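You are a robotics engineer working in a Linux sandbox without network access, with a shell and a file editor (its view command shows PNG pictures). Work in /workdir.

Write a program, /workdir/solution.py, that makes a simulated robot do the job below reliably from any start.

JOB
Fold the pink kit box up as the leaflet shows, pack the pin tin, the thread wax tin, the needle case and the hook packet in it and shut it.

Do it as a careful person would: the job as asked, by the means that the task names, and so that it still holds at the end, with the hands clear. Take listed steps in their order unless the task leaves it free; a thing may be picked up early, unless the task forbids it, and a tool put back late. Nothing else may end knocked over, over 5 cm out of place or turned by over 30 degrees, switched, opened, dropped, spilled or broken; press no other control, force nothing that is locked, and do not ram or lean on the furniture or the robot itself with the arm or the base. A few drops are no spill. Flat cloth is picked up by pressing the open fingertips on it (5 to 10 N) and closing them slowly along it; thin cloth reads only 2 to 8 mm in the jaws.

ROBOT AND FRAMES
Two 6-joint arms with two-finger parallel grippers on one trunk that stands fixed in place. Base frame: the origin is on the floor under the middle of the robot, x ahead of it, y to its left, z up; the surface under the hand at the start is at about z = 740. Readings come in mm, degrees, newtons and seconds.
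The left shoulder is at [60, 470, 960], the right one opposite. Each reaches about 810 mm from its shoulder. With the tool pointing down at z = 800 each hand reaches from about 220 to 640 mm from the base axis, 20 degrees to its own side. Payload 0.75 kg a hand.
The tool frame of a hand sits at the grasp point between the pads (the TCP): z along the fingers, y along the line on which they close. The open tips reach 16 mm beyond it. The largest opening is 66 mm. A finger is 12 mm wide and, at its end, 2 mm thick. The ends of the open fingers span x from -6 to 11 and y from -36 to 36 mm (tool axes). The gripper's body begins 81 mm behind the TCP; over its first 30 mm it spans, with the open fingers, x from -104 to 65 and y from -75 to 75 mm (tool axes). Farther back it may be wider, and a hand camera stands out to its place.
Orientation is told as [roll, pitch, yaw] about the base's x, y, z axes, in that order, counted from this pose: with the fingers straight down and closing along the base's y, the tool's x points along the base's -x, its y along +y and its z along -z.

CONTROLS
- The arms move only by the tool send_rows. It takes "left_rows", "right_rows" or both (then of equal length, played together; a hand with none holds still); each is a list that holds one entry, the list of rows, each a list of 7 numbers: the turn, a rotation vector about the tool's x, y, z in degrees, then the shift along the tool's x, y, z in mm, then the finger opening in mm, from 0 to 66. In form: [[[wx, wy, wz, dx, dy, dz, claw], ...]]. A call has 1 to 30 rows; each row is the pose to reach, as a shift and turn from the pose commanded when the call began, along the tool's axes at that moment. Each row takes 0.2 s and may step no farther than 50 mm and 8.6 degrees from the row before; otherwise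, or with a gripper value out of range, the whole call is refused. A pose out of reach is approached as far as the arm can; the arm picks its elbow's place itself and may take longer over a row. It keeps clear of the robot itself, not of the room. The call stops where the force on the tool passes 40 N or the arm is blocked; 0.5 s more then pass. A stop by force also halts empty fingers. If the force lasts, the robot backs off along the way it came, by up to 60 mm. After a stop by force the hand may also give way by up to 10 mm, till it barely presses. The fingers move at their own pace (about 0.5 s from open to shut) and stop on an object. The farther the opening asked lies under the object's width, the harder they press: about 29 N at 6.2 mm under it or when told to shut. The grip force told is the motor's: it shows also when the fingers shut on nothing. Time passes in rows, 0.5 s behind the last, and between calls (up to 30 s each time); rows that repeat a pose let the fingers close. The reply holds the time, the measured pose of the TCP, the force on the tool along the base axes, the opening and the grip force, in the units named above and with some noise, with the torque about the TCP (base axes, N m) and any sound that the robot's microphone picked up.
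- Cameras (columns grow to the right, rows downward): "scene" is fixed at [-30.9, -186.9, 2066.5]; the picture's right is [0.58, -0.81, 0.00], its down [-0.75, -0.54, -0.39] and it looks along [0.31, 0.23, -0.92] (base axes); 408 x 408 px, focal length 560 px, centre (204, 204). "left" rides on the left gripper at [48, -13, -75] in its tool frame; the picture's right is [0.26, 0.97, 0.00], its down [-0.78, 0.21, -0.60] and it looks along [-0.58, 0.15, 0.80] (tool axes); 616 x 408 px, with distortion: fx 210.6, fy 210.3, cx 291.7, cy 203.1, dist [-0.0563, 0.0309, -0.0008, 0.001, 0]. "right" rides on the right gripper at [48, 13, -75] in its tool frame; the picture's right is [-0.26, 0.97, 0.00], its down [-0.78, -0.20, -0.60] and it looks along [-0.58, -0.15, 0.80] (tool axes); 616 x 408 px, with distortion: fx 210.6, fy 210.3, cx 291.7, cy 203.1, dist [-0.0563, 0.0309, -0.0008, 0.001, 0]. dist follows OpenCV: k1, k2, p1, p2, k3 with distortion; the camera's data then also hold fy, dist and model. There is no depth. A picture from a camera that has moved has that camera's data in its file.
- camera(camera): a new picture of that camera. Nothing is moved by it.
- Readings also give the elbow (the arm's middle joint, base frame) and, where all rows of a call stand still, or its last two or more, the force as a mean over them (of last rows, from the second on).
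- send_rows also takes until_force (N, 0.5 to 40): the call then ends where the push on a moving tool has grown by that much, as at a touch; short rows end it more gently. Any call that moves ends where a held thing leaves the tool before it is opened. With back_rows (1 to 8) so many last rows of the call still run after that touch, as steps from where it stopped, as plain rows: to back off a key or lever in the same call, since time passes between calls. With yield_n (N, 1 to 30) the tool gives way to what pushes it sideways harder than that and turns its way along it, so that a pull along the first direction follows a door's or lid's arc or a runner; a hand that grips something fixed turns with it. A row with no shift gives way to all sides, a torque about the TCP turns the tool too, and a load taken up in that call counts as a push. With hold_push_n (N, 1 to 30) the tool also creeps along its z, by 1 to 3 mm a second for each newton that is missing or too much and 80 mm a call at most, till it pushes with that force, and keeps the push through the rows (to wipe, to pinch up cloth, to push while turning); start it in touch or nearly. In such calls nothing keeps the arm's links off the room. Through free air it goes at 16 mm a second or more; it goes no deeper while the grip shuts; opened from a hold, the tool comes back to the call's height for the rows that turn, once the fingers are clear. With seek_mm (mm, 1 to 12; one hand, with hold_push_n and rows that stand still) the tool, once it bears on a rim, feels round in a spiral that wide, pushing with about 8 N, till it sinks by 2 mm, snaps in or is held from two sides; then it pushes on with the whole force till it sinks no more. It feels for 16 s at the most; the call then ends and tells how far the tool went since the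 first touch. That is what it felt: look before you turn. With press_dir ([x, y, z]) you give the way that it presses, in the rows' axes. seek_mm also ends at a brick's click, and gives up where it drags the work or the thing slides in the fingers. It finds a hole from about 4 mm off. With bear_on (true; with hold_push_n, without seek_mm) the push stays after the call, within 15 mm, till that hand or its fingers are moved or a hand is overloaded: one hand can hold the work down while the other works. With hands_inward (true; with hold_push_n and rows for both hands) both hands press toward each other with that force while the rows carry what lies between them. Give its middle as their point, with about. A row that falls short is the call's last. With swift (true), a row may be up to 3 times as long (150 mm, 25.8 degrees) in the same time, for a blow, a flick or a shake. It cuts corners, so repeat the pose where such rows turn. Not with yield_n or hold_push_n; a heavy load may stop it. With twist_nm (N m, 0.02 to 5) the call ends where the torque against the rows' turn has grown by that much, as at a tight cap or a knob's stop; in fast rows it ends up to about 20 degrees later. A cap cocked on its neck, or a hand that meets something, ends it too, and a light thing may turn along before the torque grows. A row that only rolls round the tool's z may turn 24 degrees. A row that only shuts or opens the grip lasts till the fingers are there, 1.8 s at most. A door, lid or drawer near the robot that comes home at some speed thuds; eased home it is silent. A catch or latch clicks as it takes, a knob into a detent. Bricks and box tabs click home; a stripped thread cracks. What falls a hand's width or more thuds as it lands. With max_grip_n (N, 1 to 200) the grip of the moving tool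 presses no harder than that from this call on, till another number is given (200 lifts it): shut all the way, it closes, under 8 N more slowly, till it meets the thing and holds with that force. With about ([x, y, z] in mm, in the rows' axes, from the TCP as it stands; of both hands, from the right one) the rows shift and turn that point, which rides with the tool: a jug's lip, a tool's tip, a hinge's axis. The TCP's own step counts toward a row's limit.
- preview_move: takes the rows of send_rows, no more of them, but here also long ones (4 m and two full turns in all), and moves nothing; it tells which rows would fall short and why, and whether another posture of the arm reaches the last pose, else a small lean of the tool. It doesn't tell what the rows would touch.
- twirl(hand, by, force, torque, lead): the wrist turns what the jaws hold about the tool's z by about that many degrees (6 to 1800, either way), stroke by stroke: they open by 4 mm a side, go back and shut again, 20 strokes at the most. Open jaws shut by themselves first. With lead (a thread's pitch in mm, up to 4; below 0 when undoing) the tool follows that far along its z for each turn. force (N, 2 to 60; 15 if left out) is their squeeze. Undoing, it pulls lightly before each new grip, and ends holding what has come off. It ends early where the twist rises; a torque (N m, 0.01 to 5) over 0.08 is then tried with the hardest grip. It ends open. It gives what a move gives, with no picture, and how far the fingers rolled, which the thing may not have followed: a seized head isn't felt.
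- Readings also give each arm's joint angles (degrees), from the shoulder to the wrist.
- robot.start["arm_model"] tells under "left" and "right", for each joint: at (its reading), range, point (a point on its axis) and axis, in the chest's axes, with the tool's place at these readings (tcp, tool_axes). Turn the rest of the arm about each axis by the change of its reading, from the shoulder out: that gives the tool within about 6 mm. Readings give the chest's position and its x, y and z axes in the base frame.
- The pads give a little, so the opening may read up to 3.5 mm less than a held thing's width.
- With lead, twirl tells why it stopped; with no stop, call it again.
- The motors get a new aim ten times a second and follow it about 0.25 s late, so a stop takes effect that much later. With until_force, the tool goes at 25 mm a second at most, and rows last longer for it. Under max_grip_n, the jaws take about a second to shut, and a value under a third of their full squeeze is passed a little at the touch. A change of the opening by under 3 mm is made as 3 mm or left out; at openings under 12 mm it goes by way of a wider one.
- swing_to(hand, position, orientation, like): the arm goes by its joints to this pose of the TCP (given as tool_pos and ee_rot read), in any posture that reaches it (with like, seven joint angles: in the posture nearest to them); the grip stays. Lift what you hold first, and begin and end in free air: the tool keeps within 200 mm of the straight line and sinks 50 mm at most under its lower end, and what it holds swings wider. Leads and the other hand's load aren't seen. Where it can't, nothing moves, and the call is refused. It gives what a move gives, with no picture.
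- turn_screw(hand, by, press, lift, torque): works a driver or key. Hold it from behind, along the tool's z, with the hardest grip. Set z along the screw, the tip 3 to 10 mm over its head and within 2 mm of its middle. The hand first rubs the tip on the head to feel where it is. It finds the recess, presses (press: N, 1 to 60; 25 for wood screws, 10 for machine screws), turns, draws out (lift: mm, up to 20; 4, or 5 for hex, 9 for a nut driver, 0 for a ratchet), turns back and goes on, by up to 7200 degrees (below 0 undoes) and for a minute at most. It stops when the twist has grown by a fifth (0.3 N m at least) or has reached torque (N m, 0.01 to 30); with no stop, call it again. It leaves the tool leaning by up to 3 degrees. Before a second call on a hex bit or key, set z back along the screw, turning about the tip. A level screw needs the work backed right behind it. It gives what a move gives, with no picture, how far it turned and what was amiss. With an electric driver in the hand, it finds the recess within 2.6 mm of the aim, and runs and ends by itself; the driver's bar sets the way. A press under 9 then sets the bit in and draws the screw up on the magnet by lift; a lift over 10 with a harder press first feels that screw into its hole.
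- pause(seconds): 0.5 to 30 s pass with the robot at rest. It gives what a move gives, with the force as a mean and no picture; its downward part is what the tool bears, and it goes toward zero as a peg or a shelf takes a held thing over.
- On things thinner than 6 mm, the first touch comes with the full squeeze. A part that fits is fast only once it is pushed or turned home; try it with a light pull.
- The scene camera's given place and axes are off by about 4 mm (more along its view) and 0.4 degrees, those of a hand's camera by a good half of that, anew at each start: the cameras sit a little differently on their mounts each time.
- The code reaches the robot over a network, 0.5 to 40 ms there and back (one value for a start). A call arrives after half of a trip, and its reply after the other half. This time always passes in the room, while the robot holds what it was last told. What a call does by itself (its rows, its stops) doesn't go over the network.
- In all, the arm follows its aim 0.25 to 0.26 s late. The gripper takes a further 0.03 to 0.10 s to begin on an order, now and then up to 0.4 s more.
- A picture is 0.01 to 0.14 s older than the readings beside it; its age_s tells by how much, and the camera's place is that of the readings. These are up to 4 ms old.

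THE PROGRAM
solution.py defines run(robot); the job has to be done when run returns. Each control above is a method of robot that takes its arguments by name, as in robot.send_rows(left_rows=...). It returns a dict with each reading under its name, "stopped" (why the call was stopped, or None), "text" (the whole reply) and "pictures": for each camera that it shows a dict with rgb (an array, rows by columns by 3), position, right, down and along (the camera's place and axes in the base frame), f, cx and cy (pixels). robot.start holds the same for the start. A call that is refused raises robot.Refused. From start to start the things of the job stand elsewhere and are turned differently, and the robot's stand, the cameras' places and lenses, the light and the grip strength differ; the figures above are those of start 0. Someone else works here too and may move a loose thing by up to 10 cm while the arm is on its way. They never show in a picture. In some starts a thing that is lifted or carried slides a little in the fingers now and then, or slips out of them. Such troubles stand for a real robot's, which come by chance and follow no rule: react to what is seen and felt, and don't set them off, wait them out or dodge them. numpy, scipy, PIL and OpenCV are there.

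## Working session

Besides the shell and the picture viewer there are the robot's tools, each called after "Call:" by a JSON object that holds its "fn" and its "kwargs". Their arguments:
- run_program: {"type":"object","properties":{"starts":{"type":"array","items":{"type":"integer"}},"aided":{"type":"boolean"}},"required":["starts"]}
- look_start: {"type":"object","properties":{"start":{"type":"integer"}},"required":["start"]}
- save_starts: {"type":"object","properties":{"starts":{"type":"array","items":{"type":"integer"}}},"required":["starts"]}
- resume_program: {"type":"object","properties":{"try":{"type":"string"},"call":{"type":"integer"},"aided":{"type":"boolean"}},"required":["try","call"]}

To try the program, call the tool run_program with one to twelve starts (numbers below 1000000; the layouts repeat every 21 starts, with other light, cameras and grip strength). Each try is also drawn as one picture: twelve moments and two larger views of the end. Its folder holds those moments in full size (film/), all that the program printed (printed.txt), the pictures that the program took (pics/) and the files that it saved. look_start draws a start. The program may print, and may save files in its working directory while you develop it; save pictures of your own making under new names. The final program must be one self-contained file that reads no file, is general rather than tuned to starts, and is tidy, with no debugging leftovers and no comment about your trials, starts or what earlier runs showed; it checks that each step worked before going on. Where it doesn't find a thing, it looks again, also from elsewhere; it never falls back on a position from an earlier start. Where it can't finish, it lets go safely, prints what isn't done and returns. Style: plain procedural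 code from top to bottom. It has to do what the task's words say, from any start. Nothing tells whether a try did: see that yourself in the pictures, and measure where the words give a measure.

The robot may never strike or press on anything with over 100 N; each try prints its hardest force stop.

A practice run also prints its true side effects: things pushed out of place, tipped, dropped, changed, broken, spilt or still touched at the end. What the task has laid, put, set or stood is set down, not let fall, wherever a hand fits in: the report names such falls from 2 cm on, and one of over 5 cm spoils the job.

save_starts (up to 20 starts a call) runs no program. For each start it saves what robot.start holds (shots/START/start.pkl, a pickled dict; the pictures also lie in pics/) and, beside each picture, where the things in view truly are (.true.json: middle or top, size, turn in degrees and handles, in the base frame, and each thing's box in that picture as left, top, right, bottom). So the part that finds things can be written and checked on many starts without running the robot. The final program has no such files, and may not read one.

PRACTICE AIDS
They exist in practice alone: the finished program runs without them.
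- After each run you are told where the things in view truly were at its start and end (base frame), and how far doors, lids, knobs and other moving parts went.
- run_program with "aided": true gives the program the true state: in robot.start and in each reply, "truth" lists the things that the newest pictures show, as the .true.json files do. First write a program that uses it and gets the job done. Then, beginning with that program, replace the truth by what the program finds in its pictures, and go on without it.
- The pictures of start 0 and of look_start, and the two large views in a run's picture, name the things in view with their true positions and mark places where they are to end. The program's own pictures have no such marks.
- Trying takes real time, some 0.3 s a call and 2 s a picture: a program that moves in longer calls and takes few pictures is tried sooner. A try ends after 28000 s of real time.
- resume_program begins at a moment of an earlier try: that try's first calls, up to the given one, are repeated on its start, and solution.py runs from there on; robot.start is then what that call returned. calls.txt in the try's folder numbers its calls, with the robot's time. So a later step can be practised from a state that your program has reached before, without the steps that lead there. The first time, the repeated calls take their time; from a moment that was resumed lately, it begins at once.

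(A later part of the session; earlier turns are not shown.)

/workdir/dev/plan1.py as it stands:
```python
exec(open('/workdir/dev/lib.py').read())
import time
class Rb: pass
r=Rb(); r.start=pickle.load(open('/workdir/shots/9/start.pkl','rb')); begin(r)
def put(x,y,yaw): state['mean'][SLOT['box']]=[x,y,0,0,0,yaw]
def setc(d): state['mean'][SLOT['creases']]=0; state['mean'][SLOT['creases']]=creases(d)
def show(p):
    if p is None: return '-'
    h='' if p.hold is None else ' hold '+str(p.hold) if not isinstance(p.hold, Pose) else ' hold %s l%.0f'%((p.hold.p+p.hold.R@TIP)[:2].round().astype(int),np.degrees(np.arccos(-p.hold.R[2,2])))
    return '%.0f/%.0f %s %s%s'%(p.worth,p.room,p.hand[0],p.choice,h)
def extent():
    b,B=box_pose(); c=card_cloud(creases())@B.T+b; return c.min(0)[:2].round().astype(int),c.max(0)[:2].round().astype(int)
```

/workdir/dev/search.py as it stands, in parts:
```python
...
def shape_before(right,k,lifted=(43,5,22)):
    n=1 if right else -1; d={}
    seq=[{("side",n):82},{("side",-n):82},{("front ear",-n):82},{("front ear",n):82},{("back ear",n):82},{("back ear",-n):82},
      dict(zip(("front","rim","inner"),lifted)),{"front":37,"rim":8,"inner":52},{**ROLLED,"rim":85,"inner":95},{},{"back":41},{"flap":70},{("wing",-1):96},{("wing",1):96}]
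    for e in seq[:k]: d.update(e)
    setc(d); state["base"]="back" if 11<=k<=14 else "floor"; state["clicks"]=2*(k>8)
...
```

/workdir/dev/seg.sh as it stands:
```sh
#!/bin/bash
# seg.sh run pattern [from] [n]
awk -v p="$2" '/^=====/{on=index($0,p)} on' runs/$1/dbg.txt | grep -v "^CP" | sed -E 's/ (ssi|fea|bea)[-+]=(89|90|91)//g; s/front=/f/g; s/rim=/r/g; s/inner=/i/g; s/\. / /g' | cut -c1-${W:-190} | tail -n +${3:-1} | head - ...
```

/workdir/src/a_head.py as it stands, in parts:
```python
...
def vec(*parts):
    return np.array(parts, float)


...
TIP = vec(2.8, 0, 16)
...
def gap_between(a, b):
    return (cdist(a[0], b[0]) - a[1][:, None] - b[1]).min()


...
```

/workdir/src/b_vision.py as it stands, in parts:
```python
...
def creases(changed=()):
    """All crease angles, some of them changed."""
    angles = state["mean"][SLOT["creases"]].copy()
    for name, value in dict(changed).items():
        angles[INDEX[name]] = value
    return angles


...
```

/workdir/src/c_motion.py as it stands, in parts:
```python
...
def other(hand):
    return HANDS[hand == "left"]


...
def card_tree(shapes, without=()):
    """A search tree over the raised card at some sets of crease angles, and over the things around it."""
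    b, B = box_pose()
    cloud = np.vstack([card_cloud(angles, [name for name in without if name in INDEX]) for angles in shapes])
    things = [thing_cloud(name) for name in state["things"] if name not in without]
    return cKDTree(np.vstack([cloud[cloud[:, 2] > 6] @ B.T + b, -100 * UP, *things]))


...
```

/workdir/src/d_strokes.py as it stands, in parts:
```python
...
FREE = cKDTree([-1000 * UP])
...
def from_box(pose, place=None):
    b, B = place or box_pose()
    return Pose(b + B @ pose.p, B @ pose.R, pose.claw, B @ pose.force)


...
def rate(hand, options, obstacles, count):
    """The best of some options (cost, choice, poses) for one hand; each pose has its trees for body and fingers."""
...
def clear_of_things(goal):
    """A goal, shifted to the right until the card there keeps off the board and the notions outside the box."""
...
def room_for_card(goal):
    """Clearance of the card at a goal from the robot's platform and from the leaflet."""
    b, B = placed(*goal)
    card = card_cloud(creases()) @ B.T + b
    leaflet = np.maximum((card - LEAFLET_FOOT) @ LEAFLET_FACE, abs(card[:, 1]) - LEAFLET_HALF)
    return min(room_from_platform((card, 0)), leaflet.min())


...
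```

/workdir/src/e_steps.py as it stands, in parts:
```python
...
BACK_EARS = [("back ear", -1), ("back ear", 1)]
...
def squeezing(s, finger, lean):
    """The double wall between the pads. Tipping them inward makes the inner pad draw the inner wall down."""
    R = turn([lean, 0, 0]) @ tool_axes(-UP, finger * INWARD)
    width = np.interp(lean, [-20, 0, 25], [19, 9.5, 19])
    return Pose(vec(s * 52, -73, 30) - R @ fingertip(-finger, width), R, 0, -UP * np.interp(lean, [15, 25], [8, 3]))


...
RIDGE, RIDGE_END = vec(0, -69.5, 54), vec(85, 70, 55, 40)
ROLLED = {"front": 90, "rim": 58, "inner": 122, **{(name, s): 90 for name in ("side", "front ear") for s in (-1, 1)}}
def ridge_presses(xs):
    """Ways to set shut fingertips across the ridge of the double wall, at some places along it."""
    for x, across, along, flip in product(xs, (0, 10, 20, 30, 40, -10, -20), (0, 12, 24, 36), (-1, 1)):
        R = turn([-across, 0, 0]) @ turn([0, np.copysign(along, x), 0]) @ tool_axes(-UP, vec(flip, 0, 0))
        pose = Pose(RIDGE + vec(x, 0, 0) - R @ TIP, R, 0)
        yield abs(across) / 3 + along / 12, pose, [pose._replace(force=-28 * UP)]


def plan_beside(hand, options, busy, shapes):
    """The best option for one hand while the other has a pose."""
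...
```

```bash
cd /workdir; cat > dev/mis.sh <<'E'
#!/bin/bash
for d in runs/$1_start*; do echo "## $d"; awk '/^=====/{step=$0; sub(/ [0-9]$/,"",step)} /^MISHAP|^STOP/||(/^KNOCK/&&step!~/side up|raise the front/){print substr(step,7,32) " :: " substr($0,1,100)}' $d/dbg.txt | uniq -c | cut -c6-; done
E
for s in 17 19; do echo "## $s"; W=130 dev/seg.sh 068_start$s "click" 23 42 | sed -E 's/ (bea|ssi|fea)[-+]=[0-9]+//g' | awk '/=====/{exit} 1'; done; ls runs/068_start16/o_2[23]*
```

```text
## 17
[233] look left 0.95/419 EST [384.4 -122.6 -21.1] f91 r58 i122 TRUE (389,-127,7,-20,t2) f91 r58 i121 back=-1 ssi-=
[234] landed l tip[-69.9 -67.7 48.3] err[-1.8 2.1 -5.7] F12 w0.0 g20.1 (390,-127,6,-20,t3) f91 r59 i120
[236] lean -6 r tip[56.7 -66.2 27.8] err[-0.9 -0.8 -1.5] F14 w8.9 g21.0 (389,-128,5,-21,t2) f90 r61 i119
[237] lean -12 r tip[56.4 -65.6 27.1] err[-1 0.1 -1.5] F15 w10.8 g25.0 (389,-128,5,-21,t2) f90 r61 i119 back=1 bea
[238] lean -18 r tip[56.4 -65 26.9] err[-1 0.6 -0.9] F16 w13.5 g24.7 (389,-127,5,-21,t2) f90 r61 i119 back=1 bea+=
[239] lean -24 r tip[56.7 -64.6 26.1] err[-0.8 0.9 -0.9] F18 w15.9 g25.2 (389,-127,5,-21,t2) f90 r60 i119
[240] pressed l tip[-76 -61.4 29.2] err[-0.1 0 -0.4] F30 w0.0 g20.2 (389,-127,5,-21,t2) f90 r60 i119
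[242] upright r tip[56 -64.2 29.2] err[-1.5 0 -1.] F11 w8.6 g6.9 (388,-126,5,-21,t2) f90 r60 i120
[244] lean -6 r tip[55.3 -64.7 29.2] err[-0.5 0.9 0.7] F14 w8.6 g25.1 (388,-126,6,-21,t2) f90 r60 i120 back=1 bea+
[245] lean -12 r tip[55.2 -64.5 28.1] err[-0.6 1.3 0.3] F15 w10.5 g24.9 (388,-126,6,-21,t2) f90 r60 i119 back=1 be
[246] lean -18 r tip[55.2 -63.9 27.5] err[-0.6 1.8 0.5] F16 w13.2 g25.5 (388,-126,6,-21,t2) f90 r60 i119 back=1 be
[247] lean -24 r tip[54.9 -63.6 26.8] err[-0.9 1.9 0.6] F17 w15.7 g25.3 (388,-125,5,-21,t2) f90 r60 i119 back=1 be
[248] pressed l tip[-77.1 -60.5 28.] err[-0.1 0 -0.] F32 w0.0 g19.5 (388,-125,6,-21,t2) f90 r60 i119 back=1
[250] upright r tip[53.8 -63.3 29.] err[-2 0.7 -0.3] F12 w8.9 g5.7 (387,-125,5,-21,t2) f90 r60 i119
[252] lean -6 r tip[53.3 -64.4 29.4] err[-0.3 0.6 1.4] F13 w8.6 g25.0 (386,-125,6,-21,t3) f90 r60 i120 back=1 bea+
[253] lean -12 r tip[53 -64.1 27.8] err[-0.6 1.2 0.5] F14 w10.5 g25.1 (386,-125,6,-21,t2) f90 r60 i119 back=1 bea+
[254] lean -18 r tip[52.9 -63.7 25.9] err[-0.7 1.6 -0.6] F17 w13.2 g24.7 (386,-124,5,-21,t2) f90 r60 i119
[255] lean -24 r tip[53.1 -63.2 25.] err[-0.4 1.8 -0.7] F18 w15.9 g25.1 (386,-124,5,-21,t2) f90 r60 i119
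[256] pressed l tip[-77.9 -59 26.7] err[-0.1 0.1 -0.1] F29 w0.0 g19.2 (386,-124,5,-21,t2) f90 r60 i119
[258] upright r tip[52.1 -62.8 28.1] err[-1.5 0.8 -0.7] F14 w8.9 g7.4 (385,-123,5,-21,t2) f90 r60 i120
[261] stopped in row 1 (left hand): the force on the tool passed its limit at 111 N (the readings are from after the stop); the co
MISHAP stopped in row 1 (left hand): the force on the tool passed its limit at 111 N (the readings are from after the stop); the c
## 19
[280] look left 0.94/353 EST [381.2 -121.3 -21.2] f90 r58 i122 TRUE (386,-123,6,-20,t2) f91 r58 i121 bea+=
[281] landed l tip[-68.7 -67.1 49.2] err[-0.5 3.1 -5.] F8 w0.0 g25.7 (387,-124,6,-20,t3) f91 r58 i121 back=1
[283] lean -6 r tip[57.3 -65.7 27.] err[-1 0.5 -1.] F14 w9.0 g32.8 (386,-124,5,-21,t2) f90 r60 i119
[284] lean -12 r tip[57.5 -65 26.7] err[-0.8 1.2 -0.5] F17 w11.2 g32.9 (387,-123,5,-21,t2) f91 r60 i119
[285] lean -18 r tip[57.7 -64.4 26.1] err[-0.5 1.6 -0.2] F17 w14.0 g33.4 (387,-123,5,-21,t2) f91 r60 i120
[286] lean -24 r tip[57.8 -64 24.9] err[-0.4 2 -0.6] F18 w16.4 g33.0 (387,-122,5,-21,t2) f91 r60 i120
[287] pressed l tip[-73.5 -60.8 31.] err[-0.3 0.1 -0.1] F26 w0.0 g25.4 (387,-122,5,-21,t2) f91 r60 i120
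[289] upright r tip[57.3 -64.1 26.1] err[-0.9 1 -2.7] F15 w8.5 g9.2 (386,-122,3,-21,t1) f90 r59 i120
[291] lean -6 r tip[56.4 -64.7 26.1] err[-0.7 0.7 0.9] F16 w9.0 g32.9 (385,-122,3,-21,t1) f91 r59 i120
[292] lean -12 r tip[56.7 -64.5 24.1] err[-0.4 1.1 -0.3] F18 w11.1 g32.9 (385,-122,3,-21,t1) f91 r60 i120
[293] lean -18 r tip[56.6 -64.1 23.1] err[-0.4 1.3 -0.5] F17 w13.9 g33.0 (385,-121,3,-21,t1) f91 r60 i120
[294] lean -24 r tip[56.7 -63.7 22.3] err[-0.3 1.7 -0.5] F20 w16.2 g33.4 (385,-121,2,-21,t1) f91 r60 i120
[295] pressed l tip[-73.9 -59.2 29.3] err[-0 0.1 -0.1] F28 w0.0 g26.1 (385,-121,2,-21,t1) f91 r59 i120
[297] upright r tip[56.8 -62.9 24.3] err[-0.2 1.4 -1.7] F15 w8.5 g8.8 (385,-121,2,-21) f90 r59 i120
[299] lean -6 r tip[55.9 -63.5 24.1] err[-0.8 0.5 0.6] F16 w9.0 g33.0 (384,-121,2,-21) f91 r60 i120
[300] lean -12 r tip[55.8 -62.9 22.3] err[-0.9 1.3 -0.4] F17 w11.2 g32.7 (384,-120,2,-21) f91 r60 i120
[301] lean -18 r tip[55.8 -62.6 21.4] err[-0.9 1.5 -0.5] F17 w13.9 g33.3 (384,-120,2,-21) f91 r60 i120
[302] lean -24 r tip[55.9 -62.5 20.8] err[-0.7 1.6 -0.3] F19 w16.2 g33.0 (384,-120,2,-21) f91 r60 i120
[303] pressed l tip[-74.2 -57.6 27.7] err[-0.3 0.2 -0.3] F29 w0.0 g25.9 (384,-119,2,-21) f91 r60 i120
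[305] upright r tip[56.2 -61.7 23.6] err[-0.5 1.4 -0.7] F12 w8.5 g10.4 (384,-119,1,-21) f90 r59 i120
[311] look right 0.85/379 EST [366.7 -125.8 -19.] f49 r26 i82 TRUE (361,-127,2,-19) f52 r31 i80 be
[316] look right 0.96/377 EST [361 -125.7 -18.3] f49 r26 i82 TRUE (361,-127,2,-19) f52 i80
runs/068_start16/o_232_left.png
runs/068_start16/o_233_scene.png
```

```bash
cd /workdir; W=140 dev/seg.sh 068_start16 "click the inner wall down 1" 1 22 | sed -E 's/ (bea)[-+]=[0-9]+//g; s/EST \[[^]]*\]//; s/ (ssi|fea)[-+]=8[0-9]//g'; grep -E "packed\?|in hand" runs/068_start12/dbg.txt | cut -c1-120; grep "^thing" runs/068_start12/dbg.txt | tail -7 | cut -c1-150;  for s in 10 14 18; do grep -E "pressed 2|landed" runs/068_start$s/dbg.txt | sed -E 's/ w0.*rim/ rim/; s/ (ssi|fea|bea).*//' | cut -c1-90; done
```

```text
===== click the inner wall down 1
find_box scene True floor [(612, 0.99)] 538 [388.3 -122.5 -20.] f52 r33 i81 TRUE (381,-126,2,-20) f52 r32 i80 ssi-=8
PLAN 21/23 r (1, 1) hold ((-122, 25), array([1 , -0.3]), -1)
[245] look left 0.99/273  f52 r32 i80 TRUE (381,-126,2,-20) f52 r32 i80 bea-
[249] look left 1.00/145  f52 r32 i80 TRUE (381,-127,1,-20) f52 r32 i80
[251] look right 0.99/247  f51 r35 i80 TRUE (381,-127,1,-20) f52 r32 i79 fea
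[253] key 1 r tip[51.7 -81.9 52.2] err[0.5 -1.4 0.2] F13 w65.5 g0.9 (381,-127,1,-20) f52 r32 i80
[254] key 2 r tip[51.2 -73 52.7] err[-0.5 -2.3 -0.5] F16 w65.5 g1.3 (381,-127,1,-20) f61 r33 i80 fea+=94
[255] key 3 r tip[50.9 -59.1 51.1] err[-0.9 -2.9 -0.3] F18 w65.6 g1.5 (381,-127,1,-20) f76 r34 i80 fea+=112
[256] key 4 r tip[50.7 -53 48.5] err[-1.3 -0.3 -1.6] F14 w51.5 g0.4 (381,-127,1,-20) f75 r36 i82 ssi+=92 fea+=109
[257] key 5 r tip[50.8 -46.3 46.1] err[-0.9 -1.9 -0.6] F15 w48.6 g0.5 (381,-127,1,-20) f75 r36 i83 ssi+=92 fea+=109
[258] key 6 r tip[50.7 -44.9 46.] err[-1.3 1.4 3.5] F15 w45.9 g0.4 (381,-127,1,-20) f75 r36 i83 ssi+=92 fea+=109
[259] key 7 r tip[50.8 -44.5 45.2] err[-1.4 9.5 11.] F26 w45.7 g0.0 (381,-127,1,-20) f76 r36 i83 ssi+=92 fea+=108
[260] key 8 r tip[52.4 -46.8 46.] err[0.3 6.9 10.8] F18 w62.2 g0.0 (381,-128,1,-20) f75 r35 i84 ssi+=92 fea+=107
[261] key 9 r tip[55.4 -48.2 45.7] err[2.9 5.6 10.7] F17 w62.7 g1.6 (381,-128,1,-20) f75 r35 i84 ssi+=92 fea+=107
[262] key 10 r tip[57.3 -51.8 45.3] err[5.2 2.8 9.9] F11 w36.4 g6.0 (381,-128,1,-20) f76 r31 i88 ssi+=92 fea+=106
[263] key 11 r tip[57.6 -52 45.] err[5.4 -0.4 8.9] F27 w34.0 g29.4 (381,-128,1,-20) f78 r12 i107 ssi+=92 fea+=106
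[265] shut r tip[57.6 -51.2 45.8] err[5.5 -2.1 4.8] F9 w33.7 g28.0 (382,-127,2,-20) f79 r12 i107 ssi+=92 fea+=105
[266] upright r tip[58 -49.3 43.4] err[5.5 2.4 13.] F31 w32.3 g30.4 (382,-127,1,-20) f83 r1 i117 ssi+=92 fea+=106
MISHAP the wall top did not close over the ears
packed? pin tin [-362.8 -21.5] [-312.8 28.5]
in hand 1.6438128 [3.1 0.6 0.] 30.14341273170976
packed? pin tin [-56. -49.1] [-6. 0.9]
packed? thread wax tin [-267.6 2.4] [-223.6 46.4]
in hand 1.6574662 [0. 0. 0.] 29.751681019560152
packed? thread wax tin [13.3 -46.5] [57.3 -2.5]
packed? needle case [-303.5 -92.7] [-214.2 -35.7]
in hand 0.8787951 [2.2 0.1 0.] 0.0
packed? needle case [-83.6 16.6] [1.4 44.6]
packed? hook packet [-46.4 266.9] [29.9 335.9]
packed? hook packet [-39.5 261.5] [36.8 329.9]
packed? hook packet [-34.5 259.2] [41.8 327.3]
packed? hook packet [-45.3 267.1] [31. 335.7]
packed? hook packet [-33.7 259.6] [42.6 327.6]
thing thread wax tin 1.92 [514. 235. 748.] 0 TRUE [514.0, 234.0, 757.0] -103.0
thing pin tin 1.8 [534. 314. 748.] 0 TRUE [531.0, 312.0, 757.0] -103.0
thing pin tin 1.88 [364. 74. 742.8] 0 TRUE [359.0, 72.0, 752.0] -133.0
thing thread wax tin 1.91 [517. 235. 748.] 0 TRUE [514.0, 234.0, 757.0] -103.0
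thing thread wax tin 1.85 [331. 17. 742.8] 0 TRUE [325.0, 16.0, 752.0] -133.0
thing needle case 1.7 [452. 289. 748.] 79.5 TRUE [449.0, 289.0, 757.0] -99.0
thing needle case 1.72 [416. 56. 742.8] 60.0 TRUE [409.0, 52.0, 752.0] -120.0
[296] landed l tip[-51.8 -68.1 52.8] err[0.8 1.6 -1.9] F13 rim=59 inner=121
[327] landed r tip[-0.7 -71.6 51.3] err[-0.7 -1.6 -2.3] F12 rim=80 inner=100
[329] pressed 20 r tip[-0.6 -71.4 51.3] err[0.2 0.2 0.] F27 rim=80 inner=100
[330] pressed 24 r tip[-0.6 -71.3 51.1] err[0.2 0.2 -0.3] F28 rim=83 inner=98
[331] pressed 28 r tip[-0.4 -71.3 51.] err[0.3 0.2 -0.3] F35 rim=84 inner=96
[457] landed l tip[0.1 -70.5 52.4] err[0. -0.3 -1.5] F13 rim=78 inner=101
[459] pressed 20 l tip[0.1 -70.7 52.4] err[0. -0.2 -0.] F25 rim=79 inner=101
[460] pressed 24 l tip[0.1 -70.3 52.2] err[-0. 0.2 -0.2] F28 rim=80 inner=100
[461] pressed 28 l tip[0.1 -70.3 51.9] err[-0. 0.2 -0.5] F32 rim=83 inner=98
[533] landed l tip[-32. -64.5 52.5] err[-1.4 -0.8 1.] F16 w34.8 g0.1 (365,32,1,-121) front
[347] landed r tip[41.4 -69.3 53.2] err[0.8 0.7 0.] F15 rim=59 inner=121
[374] landed l tip[-0.8 -70.6 50.7] err[-0.5 -1.3 -3.5] F13 rim=81 inner=98
[376] pressed 20 l tip[-1. -70.2 50.6] err[-0.2 0.3 -0.1] F30 rim=83 inner=98
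[377] pressed 24 l tip[-1.2 -70. 50.3] err[-0.3 0.5 -0.3] F36 rim=88 inner=92
[378] pressed 28 l tip[-1.2 -70.1 50.4] err[-0.4 0.4 -0.2] F38 rim=88 inner=92
[513] landed l tip[-0.2 -71.3 51.3] err[-0.5 -1.2 -3.] F15 rim=82 inner=97
[515] pressed 20 l tip[-0.3 -70.2 50.4] err[-0.1 1. -0.8] F31 rim=88 inner=92
[516] pressed 24 l tip[-0.3 -70.2 50.5] err[-0.1 1. -0.7] F31 rim=88 inner=92
[517] pressed 28 l tip[-0.4 -70.2 50.5] err[-0.1 0.9 -0.7] F35 rim=88 inner=92
[605] landed l tip[-29.2 -63.4 51.8] err[0.1 0.6 0.9] F13 w33.0 g0.4 (361,38,1,-120) front
[283] landed l tip[-55.4 -70.9 53.7] err[-1.4 -1.1 0.5] F11 rim=58 inner=121 back=1
[314] landed r tip[-2. -70.9 50.4] err[-1.5 -0.7 -2.7] F12 rim=85 inner=94
[316] pressed 20 r tip[-2.1 -70.7 50.1] err[-0. 0.1 -0.3] F27 rim=86 inner=94
[317] pressed 24 r tip[-2.1 -70.7 50.] err[-0. 0.1 -0.4] F32 rim=87 inner=94
[318] pressed 28 r tip[-2.2 -70.8 49.9] err[-0.1 0.1 -0.5] F33 rim=88 inner=93
[445] landed l tip[-1.4 -70.9 52.1] err[-1.5 -1.2 -2.3] F15 rim=80 inner=99
[447] pressed 20 l tip[-1.6 -70.7 51.8] err[-0.2 0.1 -0.3] F27 rim=83 inner=97
[448] pressed 24 l tip[-1.5 -70.5 51.8] err[-0.2 0.3 -0.4] F31 rim=86 inner=95
[449] pressed 28 l tip[-1.5 -70.5 51.7] err[-0.2 0.4 -0.5] F34 rim=87 inner=93
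[521] landed l tip[-30.3 -62.5 52.7] err[-0.1 0.8 1.3] F14 w35.2 g0.0 (367,38,1,-120) fron
```

```bash
cd /workdir; grep "^thing" runs/068_start12/dbg.txt | head -8 | cut -c1-130; grep -h "^thing hook" runs/06[048]_start*/dbg.txt | awk '{print $4}' | tr '\n' ' '; W=150 dev/seg.sh 068_start14 "right side up 0" 1 14 | tail -6;  W=150 dev/seg.sh 068_start14 "pin tin" 1 22 | tail -17 | cut -c1-130
```

```text
thing notions board 0.46 [591. 67. 740.] 45.0 TRUE [454.0, 288.0, 744.0] -103.0
thing pin tin 1.31 [541. 326. 740.] 0 TRUE [531.0, 312.0, 757.0] -103.0
thing thread wax tin 1.09 [521. 238. 740.] 0 TRUE [514.0, 234.0, 757.0] -103.0
thing needle case 0.57 [551. -25. 740.] 139.5 TRUE [449.0, 289.0, 757.0] -99.0
thing hook packet 1.31 [634. -108. 740.] 93.0 TRUE [378.0, 305.0, 757.0] -108.0
thing notions board 0.98 [454. 292. 740.] 168.0 TRUE [454.0, 288.0, 744.0] -103.0
thing thread wax tin 0.81 [508. 242. 748.] 0 TRUE [514.0, 234.0, 757.0] -103.0
thing needle case 1.39 [445. 291. 748.] 81.0 TRUE [449.0, 289.0, 757.0] -99.0
1.9 1.94 1.75 1.9 1.9 1.9 1.61 1.92 1.94 1.78 1.87 1.95 1.76 1.9 1.88 1.74 1.92 1.93 1.88 1.92 1.51 1.93 1.68 1.31 1.9 1.95 1.74 1.94 1.92 1.92 1.91 1.54 1.31 1.94 1.86 1.62 1.92 1.9 1.39 1.91 1.7 1.36 [48] look right 1.00/300 EST [429.5 -67.6 184.7] TRUE (424,-64,1,-174)
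[54] look right 0.99/351 EST [433.3 -65.7 181.6] TRUE (427,-61,2,-177)
[55] look left 0.99/622 EST [433.5 -66.2 181.6] TRUE (427,-61,2,-177)
PLAN 23/25 l [0 -30] l25 hold [0 200] l0
[58] look left 0.93/789 EST [433.2 -66.1 181.6] TRUE (427,-61,2,-177)
[63] look right 1.00/309 EST [433.4 -65.9 181.6] TRUE (427,-61,1,-177)
thing pin tin 1.79 [537 289 748.] 0 TRUE [528.0, 294.0, 757.0] -94.0
[522] above l tip[-303.7 16.9 36.2] err[1 -0.8 -0.7] F4 w66.0 g0.0 (361,38,1,-120)
[523] down l tip[-304.1 17.8 13.2] err[0.6 0.1 0.2] F4 w66.0 g0.0 (361,38,1,-120)
[525] shut l tip[-304.2 17.6 11.9] err[0.4 -0.1 -1.] F8 w48.9 g10.0 (361,38,1,-120)
[526] stopped in row 7 (left hand): the held thing left the tool; the commanded pose is now the measured one
MISHAP stopped in row 7 (left hand): the held thing left the tool; the commanded pose is now the measured one
===== pack the pin tin 1
find_box scene False floor [(173, 0.6), (138, 0.4)] 215 [367.9 35 239.7] TRUE (361,38,1,-120)
find_box left True floor [(233, 1.0), (193, 0.85)] 223 [368.8 37.9 238.9] TRUE (361,38,1,-120)
thing pin tin 1.87 [530 293 748.] 0 TRUE [524.0, 295.0, 757.0] -95.0
PLAN 25/25 l (0, 0, 0)
PLAN 25/25 l (0, 0, 0)
[537] look left 1.00/0 EST [368.8 37.9 238.9] TRUE (361,38,1,-120)
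thing pin tin 1.8 [533 290 748.] 0 TRUE [524.0, 295.0, 757.0] -95.0
[538] above l tip[-300.3 8.8 32.8] err[0.3 -1.3 -4.] F6 w64.0 g0.0 (361,38,1,-120)
[539] down l tip[-300 9.3 12.3] err[0.6 -0.9 -0.7] F7 w64.0 g0.1 (361,38,1,-120)
[541] shut l tip[-299.8 9 10.2] err[0.9 -1.2 -2.8] F9 w48.8 g9.7 (361,38,1,-120)
```

```bash
cd /workdir; cat > /tmp/t.py <<'E'
exec(open('/workdir/dev/search.py').read())
def seat(a):
    r,pl=a; s=-1 if r else 1; hand="left" if r else "right"; finger=-1 if r else 1
    put(*pl); shape_before(r,8); setc({**ROLLED,**{n:88 for n in BACK_EARS}})
    gap=clear_of_things(pl)[1]-pl[1]
    w=rate(hand,[(0,0,[squeezing(s,finger,l) for l in (0,-24)])],[(FREE,FREE)]*2,1)
    p=plan_beside(other(hand), ridge_presses(-s*RIDGE_END), from_box(squeezing(s,finger,0)), [creases()])
    if p is None or not w: return "    --     "
    z=p.choice.R[:,2]
    return "%2d/%2d a%3d l%2d%s"%(min(p.room,room_for_card(vec(*pl))),w[0].room,np.degrees(np.arcsin(-z[1])),abs(np.degrees(np.arctan2(z[0],-z[2]))),"*" if gap<0 else " ")
from multiprocessing import Pool
for r,xs,ys,yaws in ((False,(358,386),(-122,-92,-60),(-20,-37,-50)),(True,(368,392),(0,30,48),(185,205,220))):
    L=[(r,p) for p in product(xs,ys,yaws)]
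    with Pool(2) as P: R=dict(zip([l[1] for l in L],P.map(seat,L)))
    print(r,xs,yaws)
    for y in ys: print(y," | ".join(" ".join(R[x,y,a] for x in xs) for a in yaws))
E
OMP_NUM_THREADS=1 python3 /tmp/t.py
```

```text
False (358, 386) (-20, -37, -50)
-122 12/25 a 38 l15* 20/25 a 23 l39  | 12/25 a 38 l15  -11/25 a  8 l36  | -12/25 a 38 l15  -35/25 a  0 l36 
-92 12/25 a 38 l15* 16/25 a 18 l25* | 12/25 a 38 l15  -11/25 a  8 l36  | -12/25 a 38 l15  -35/25 a  0 l36 
-60  2/25 a  9 l12* 13/17 a  9 l24* | 12/25 a 38 l15* -11/24 a  8 l36* | -12/25 a 38 l15* -35/25 a  0 l36 
True (368, 392) (185, 205, 220)
0     --          --      |  9/-3 a  9 l24      --      |  0/ 7 a 35 l30  -20/-5 a  0 l36 
30  6/ 4 a  0 l24      --      |  9/13 a  9 l24   6/ 3 a  0 l36  |  0/20 a 35 l30  -20/12 a  0 l36 
48  9/13 a  9 l24  21/ 3 a 16 l37  |  9/20 a  9 l24   6/12 a  0 l36  |  0/25 a 35 l30  -20/19 a  0 l36 
```

```bash
cd /workdir; cat > /tmp/t.py <<'E'
exec(open('/workdir/dev/search.py').read())
def seat(a):
    r,pl=a; s=-1 if r else 1; hand="left" if r else "right"; finger=-1 if r else 1
    put(*pl); shape_before(r,8); setc({**ROLLED,**{n:88 for n in BACK_EARS}})
    gap=clear_of_things(pl)[1]-pl[1]
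    w=rate(hand,[(0,0,[squeezing(s,finger,l) for l in (0,-12,-24)])],[(FREE,FREE)]*3,1)
    if not w or room_for_card(vec(*pl))<4: return "      --      "
    out=[]
    for p in rate(other(hand), ridge_presses(-s*RIDGE_END), [(card_tree([creases()]),FREE)],900):
        room=min(p.room,0.7*gap_between(p.balls,w[0].balls)); z=p.choice.R[:,2]
        if room>=9: out.append((p.room-p.worth-room/50,room,np.degrees(np.arcsin(-z[1])),abs(np.degrees(np.arctan2(z[0],-z[2]))),abs((p.choice.p+p.choice.R@TIP)[0])))
    if not out: return "      -       "
    c,room,a,l,x=min(out)
    return "%2d/%2d a%2d l%2d%s%s"%(room,w[0].room,a,l,"@" if x>80 else " ","*" if gap<0 else " ")
from multiprocessing import Pool
for r,xs,ys,yaws in ((False,(370,386,402),(-140,-122,-104),(-14,-20,-28)),(True,(376,392,408),(30,48,66),(186,194,202))):
    L=[(r,p) for p in product(xs,ys,yaws)]
    with Pool(2) as P: R=dict(zip([l[1] for l in L],P.map(seat,L)))
    print(r,xs,yaws)
    for y in ys: print(y,"|".join(" ".join(R[x,y,a] for x in xs) for a in yaws))
E
OMP_NUM_THREADS=1 python3 /tmp/t.py
```

```text
False (370, 386, 402) (-14, -20, -28)
-140  9/25 a31 l43    9/25 a27 l27   11/25 a27 l27  | 9/25 a31 l43   13/25 a29 l13@   9/25 a16 l37  | 9/25 a35 l30    9/25 a18 l25         --      
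-122  9/25 a31 l43 * 10/25 a29 l13@* 14/25 a29 l13@*|      -        11/25 a18 l25   13/25 a18 l25  | 9/25 a35 l30   13/25 a 8 l36         --      
-104  9/25 a31 l43 * 14/25 a18 l25 * 15/25 a18 l25 *|      -        13/25 a 8 l36 * 15/25 a 8 l36 *| 9/25 a 9 l24 * 13/25 a 9 l24 *       --      
True (376, 392, 408) (186, 194, 202)
30  9/ 1 a 9 l12   10/-9 a 0 l36         --      | 9/ 5 a 0 l24    9/-3 a 0 l12         --      | 9/ 9 a 0 l24    9/ 1 a 0 l12         --      
48  9/11 a 9 l12   13/ 3 a 9 l12@  10/-5 a 9 l12@ | 9/13 a 9 l24   10/ 7 a 0 l24   12/-1 a 0 l24  | 9/17 a 0 l24    9/11 a 0 l12         --      
66  9/18 a 8 l36    9/12 a 9 l24   10/ 5 a 9 l24@ | 9/21 a 9 l24   10/15 a 9 l12@  10/ 8 a 0 l36  | 9/23 a 0 l24   12/18 a 0 l24         --      
```

```bash
cd /workdir && wc src/*.py && ls && ls dev && ls runs 2>/dev/null | tail -5
```

```text
   258   1535  10590 src/a_head.py
   434   2852  21481 src/b_vision.py
   273   1453  12221 src/c_motion.py
   410   2183  17330 src/d_strokes.py
   118   1023   7974 src/dbg.py
   425   2303  17892 src/e_steps.py
   117    576   4860 src/f_pack.py
    88    545   4172 src/g_close.py
   216   1100   9110 src/h_run.py
  2339  13570 105630 total
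bak
dev
pics
runs
shots
solution.py
src
start0
view
base0.py
boards.pkl
cal0.py
cal1.py
common.py
e.py
e_closing_053.py
ed.py
kin.py
lib.py
load.py
mis.sh
mk.py
mock.py
old_close.py
plan1.py
rect.py
search.py
seg.sh
servo.py
shape.py
sheet.py
show.py
stiff.py
v0.py
views.py
x_probe.py
x_reseat.py
x_tip.py
x_trace.py
068_start14
068_start16
068_start17
068_start18
068_start19
```

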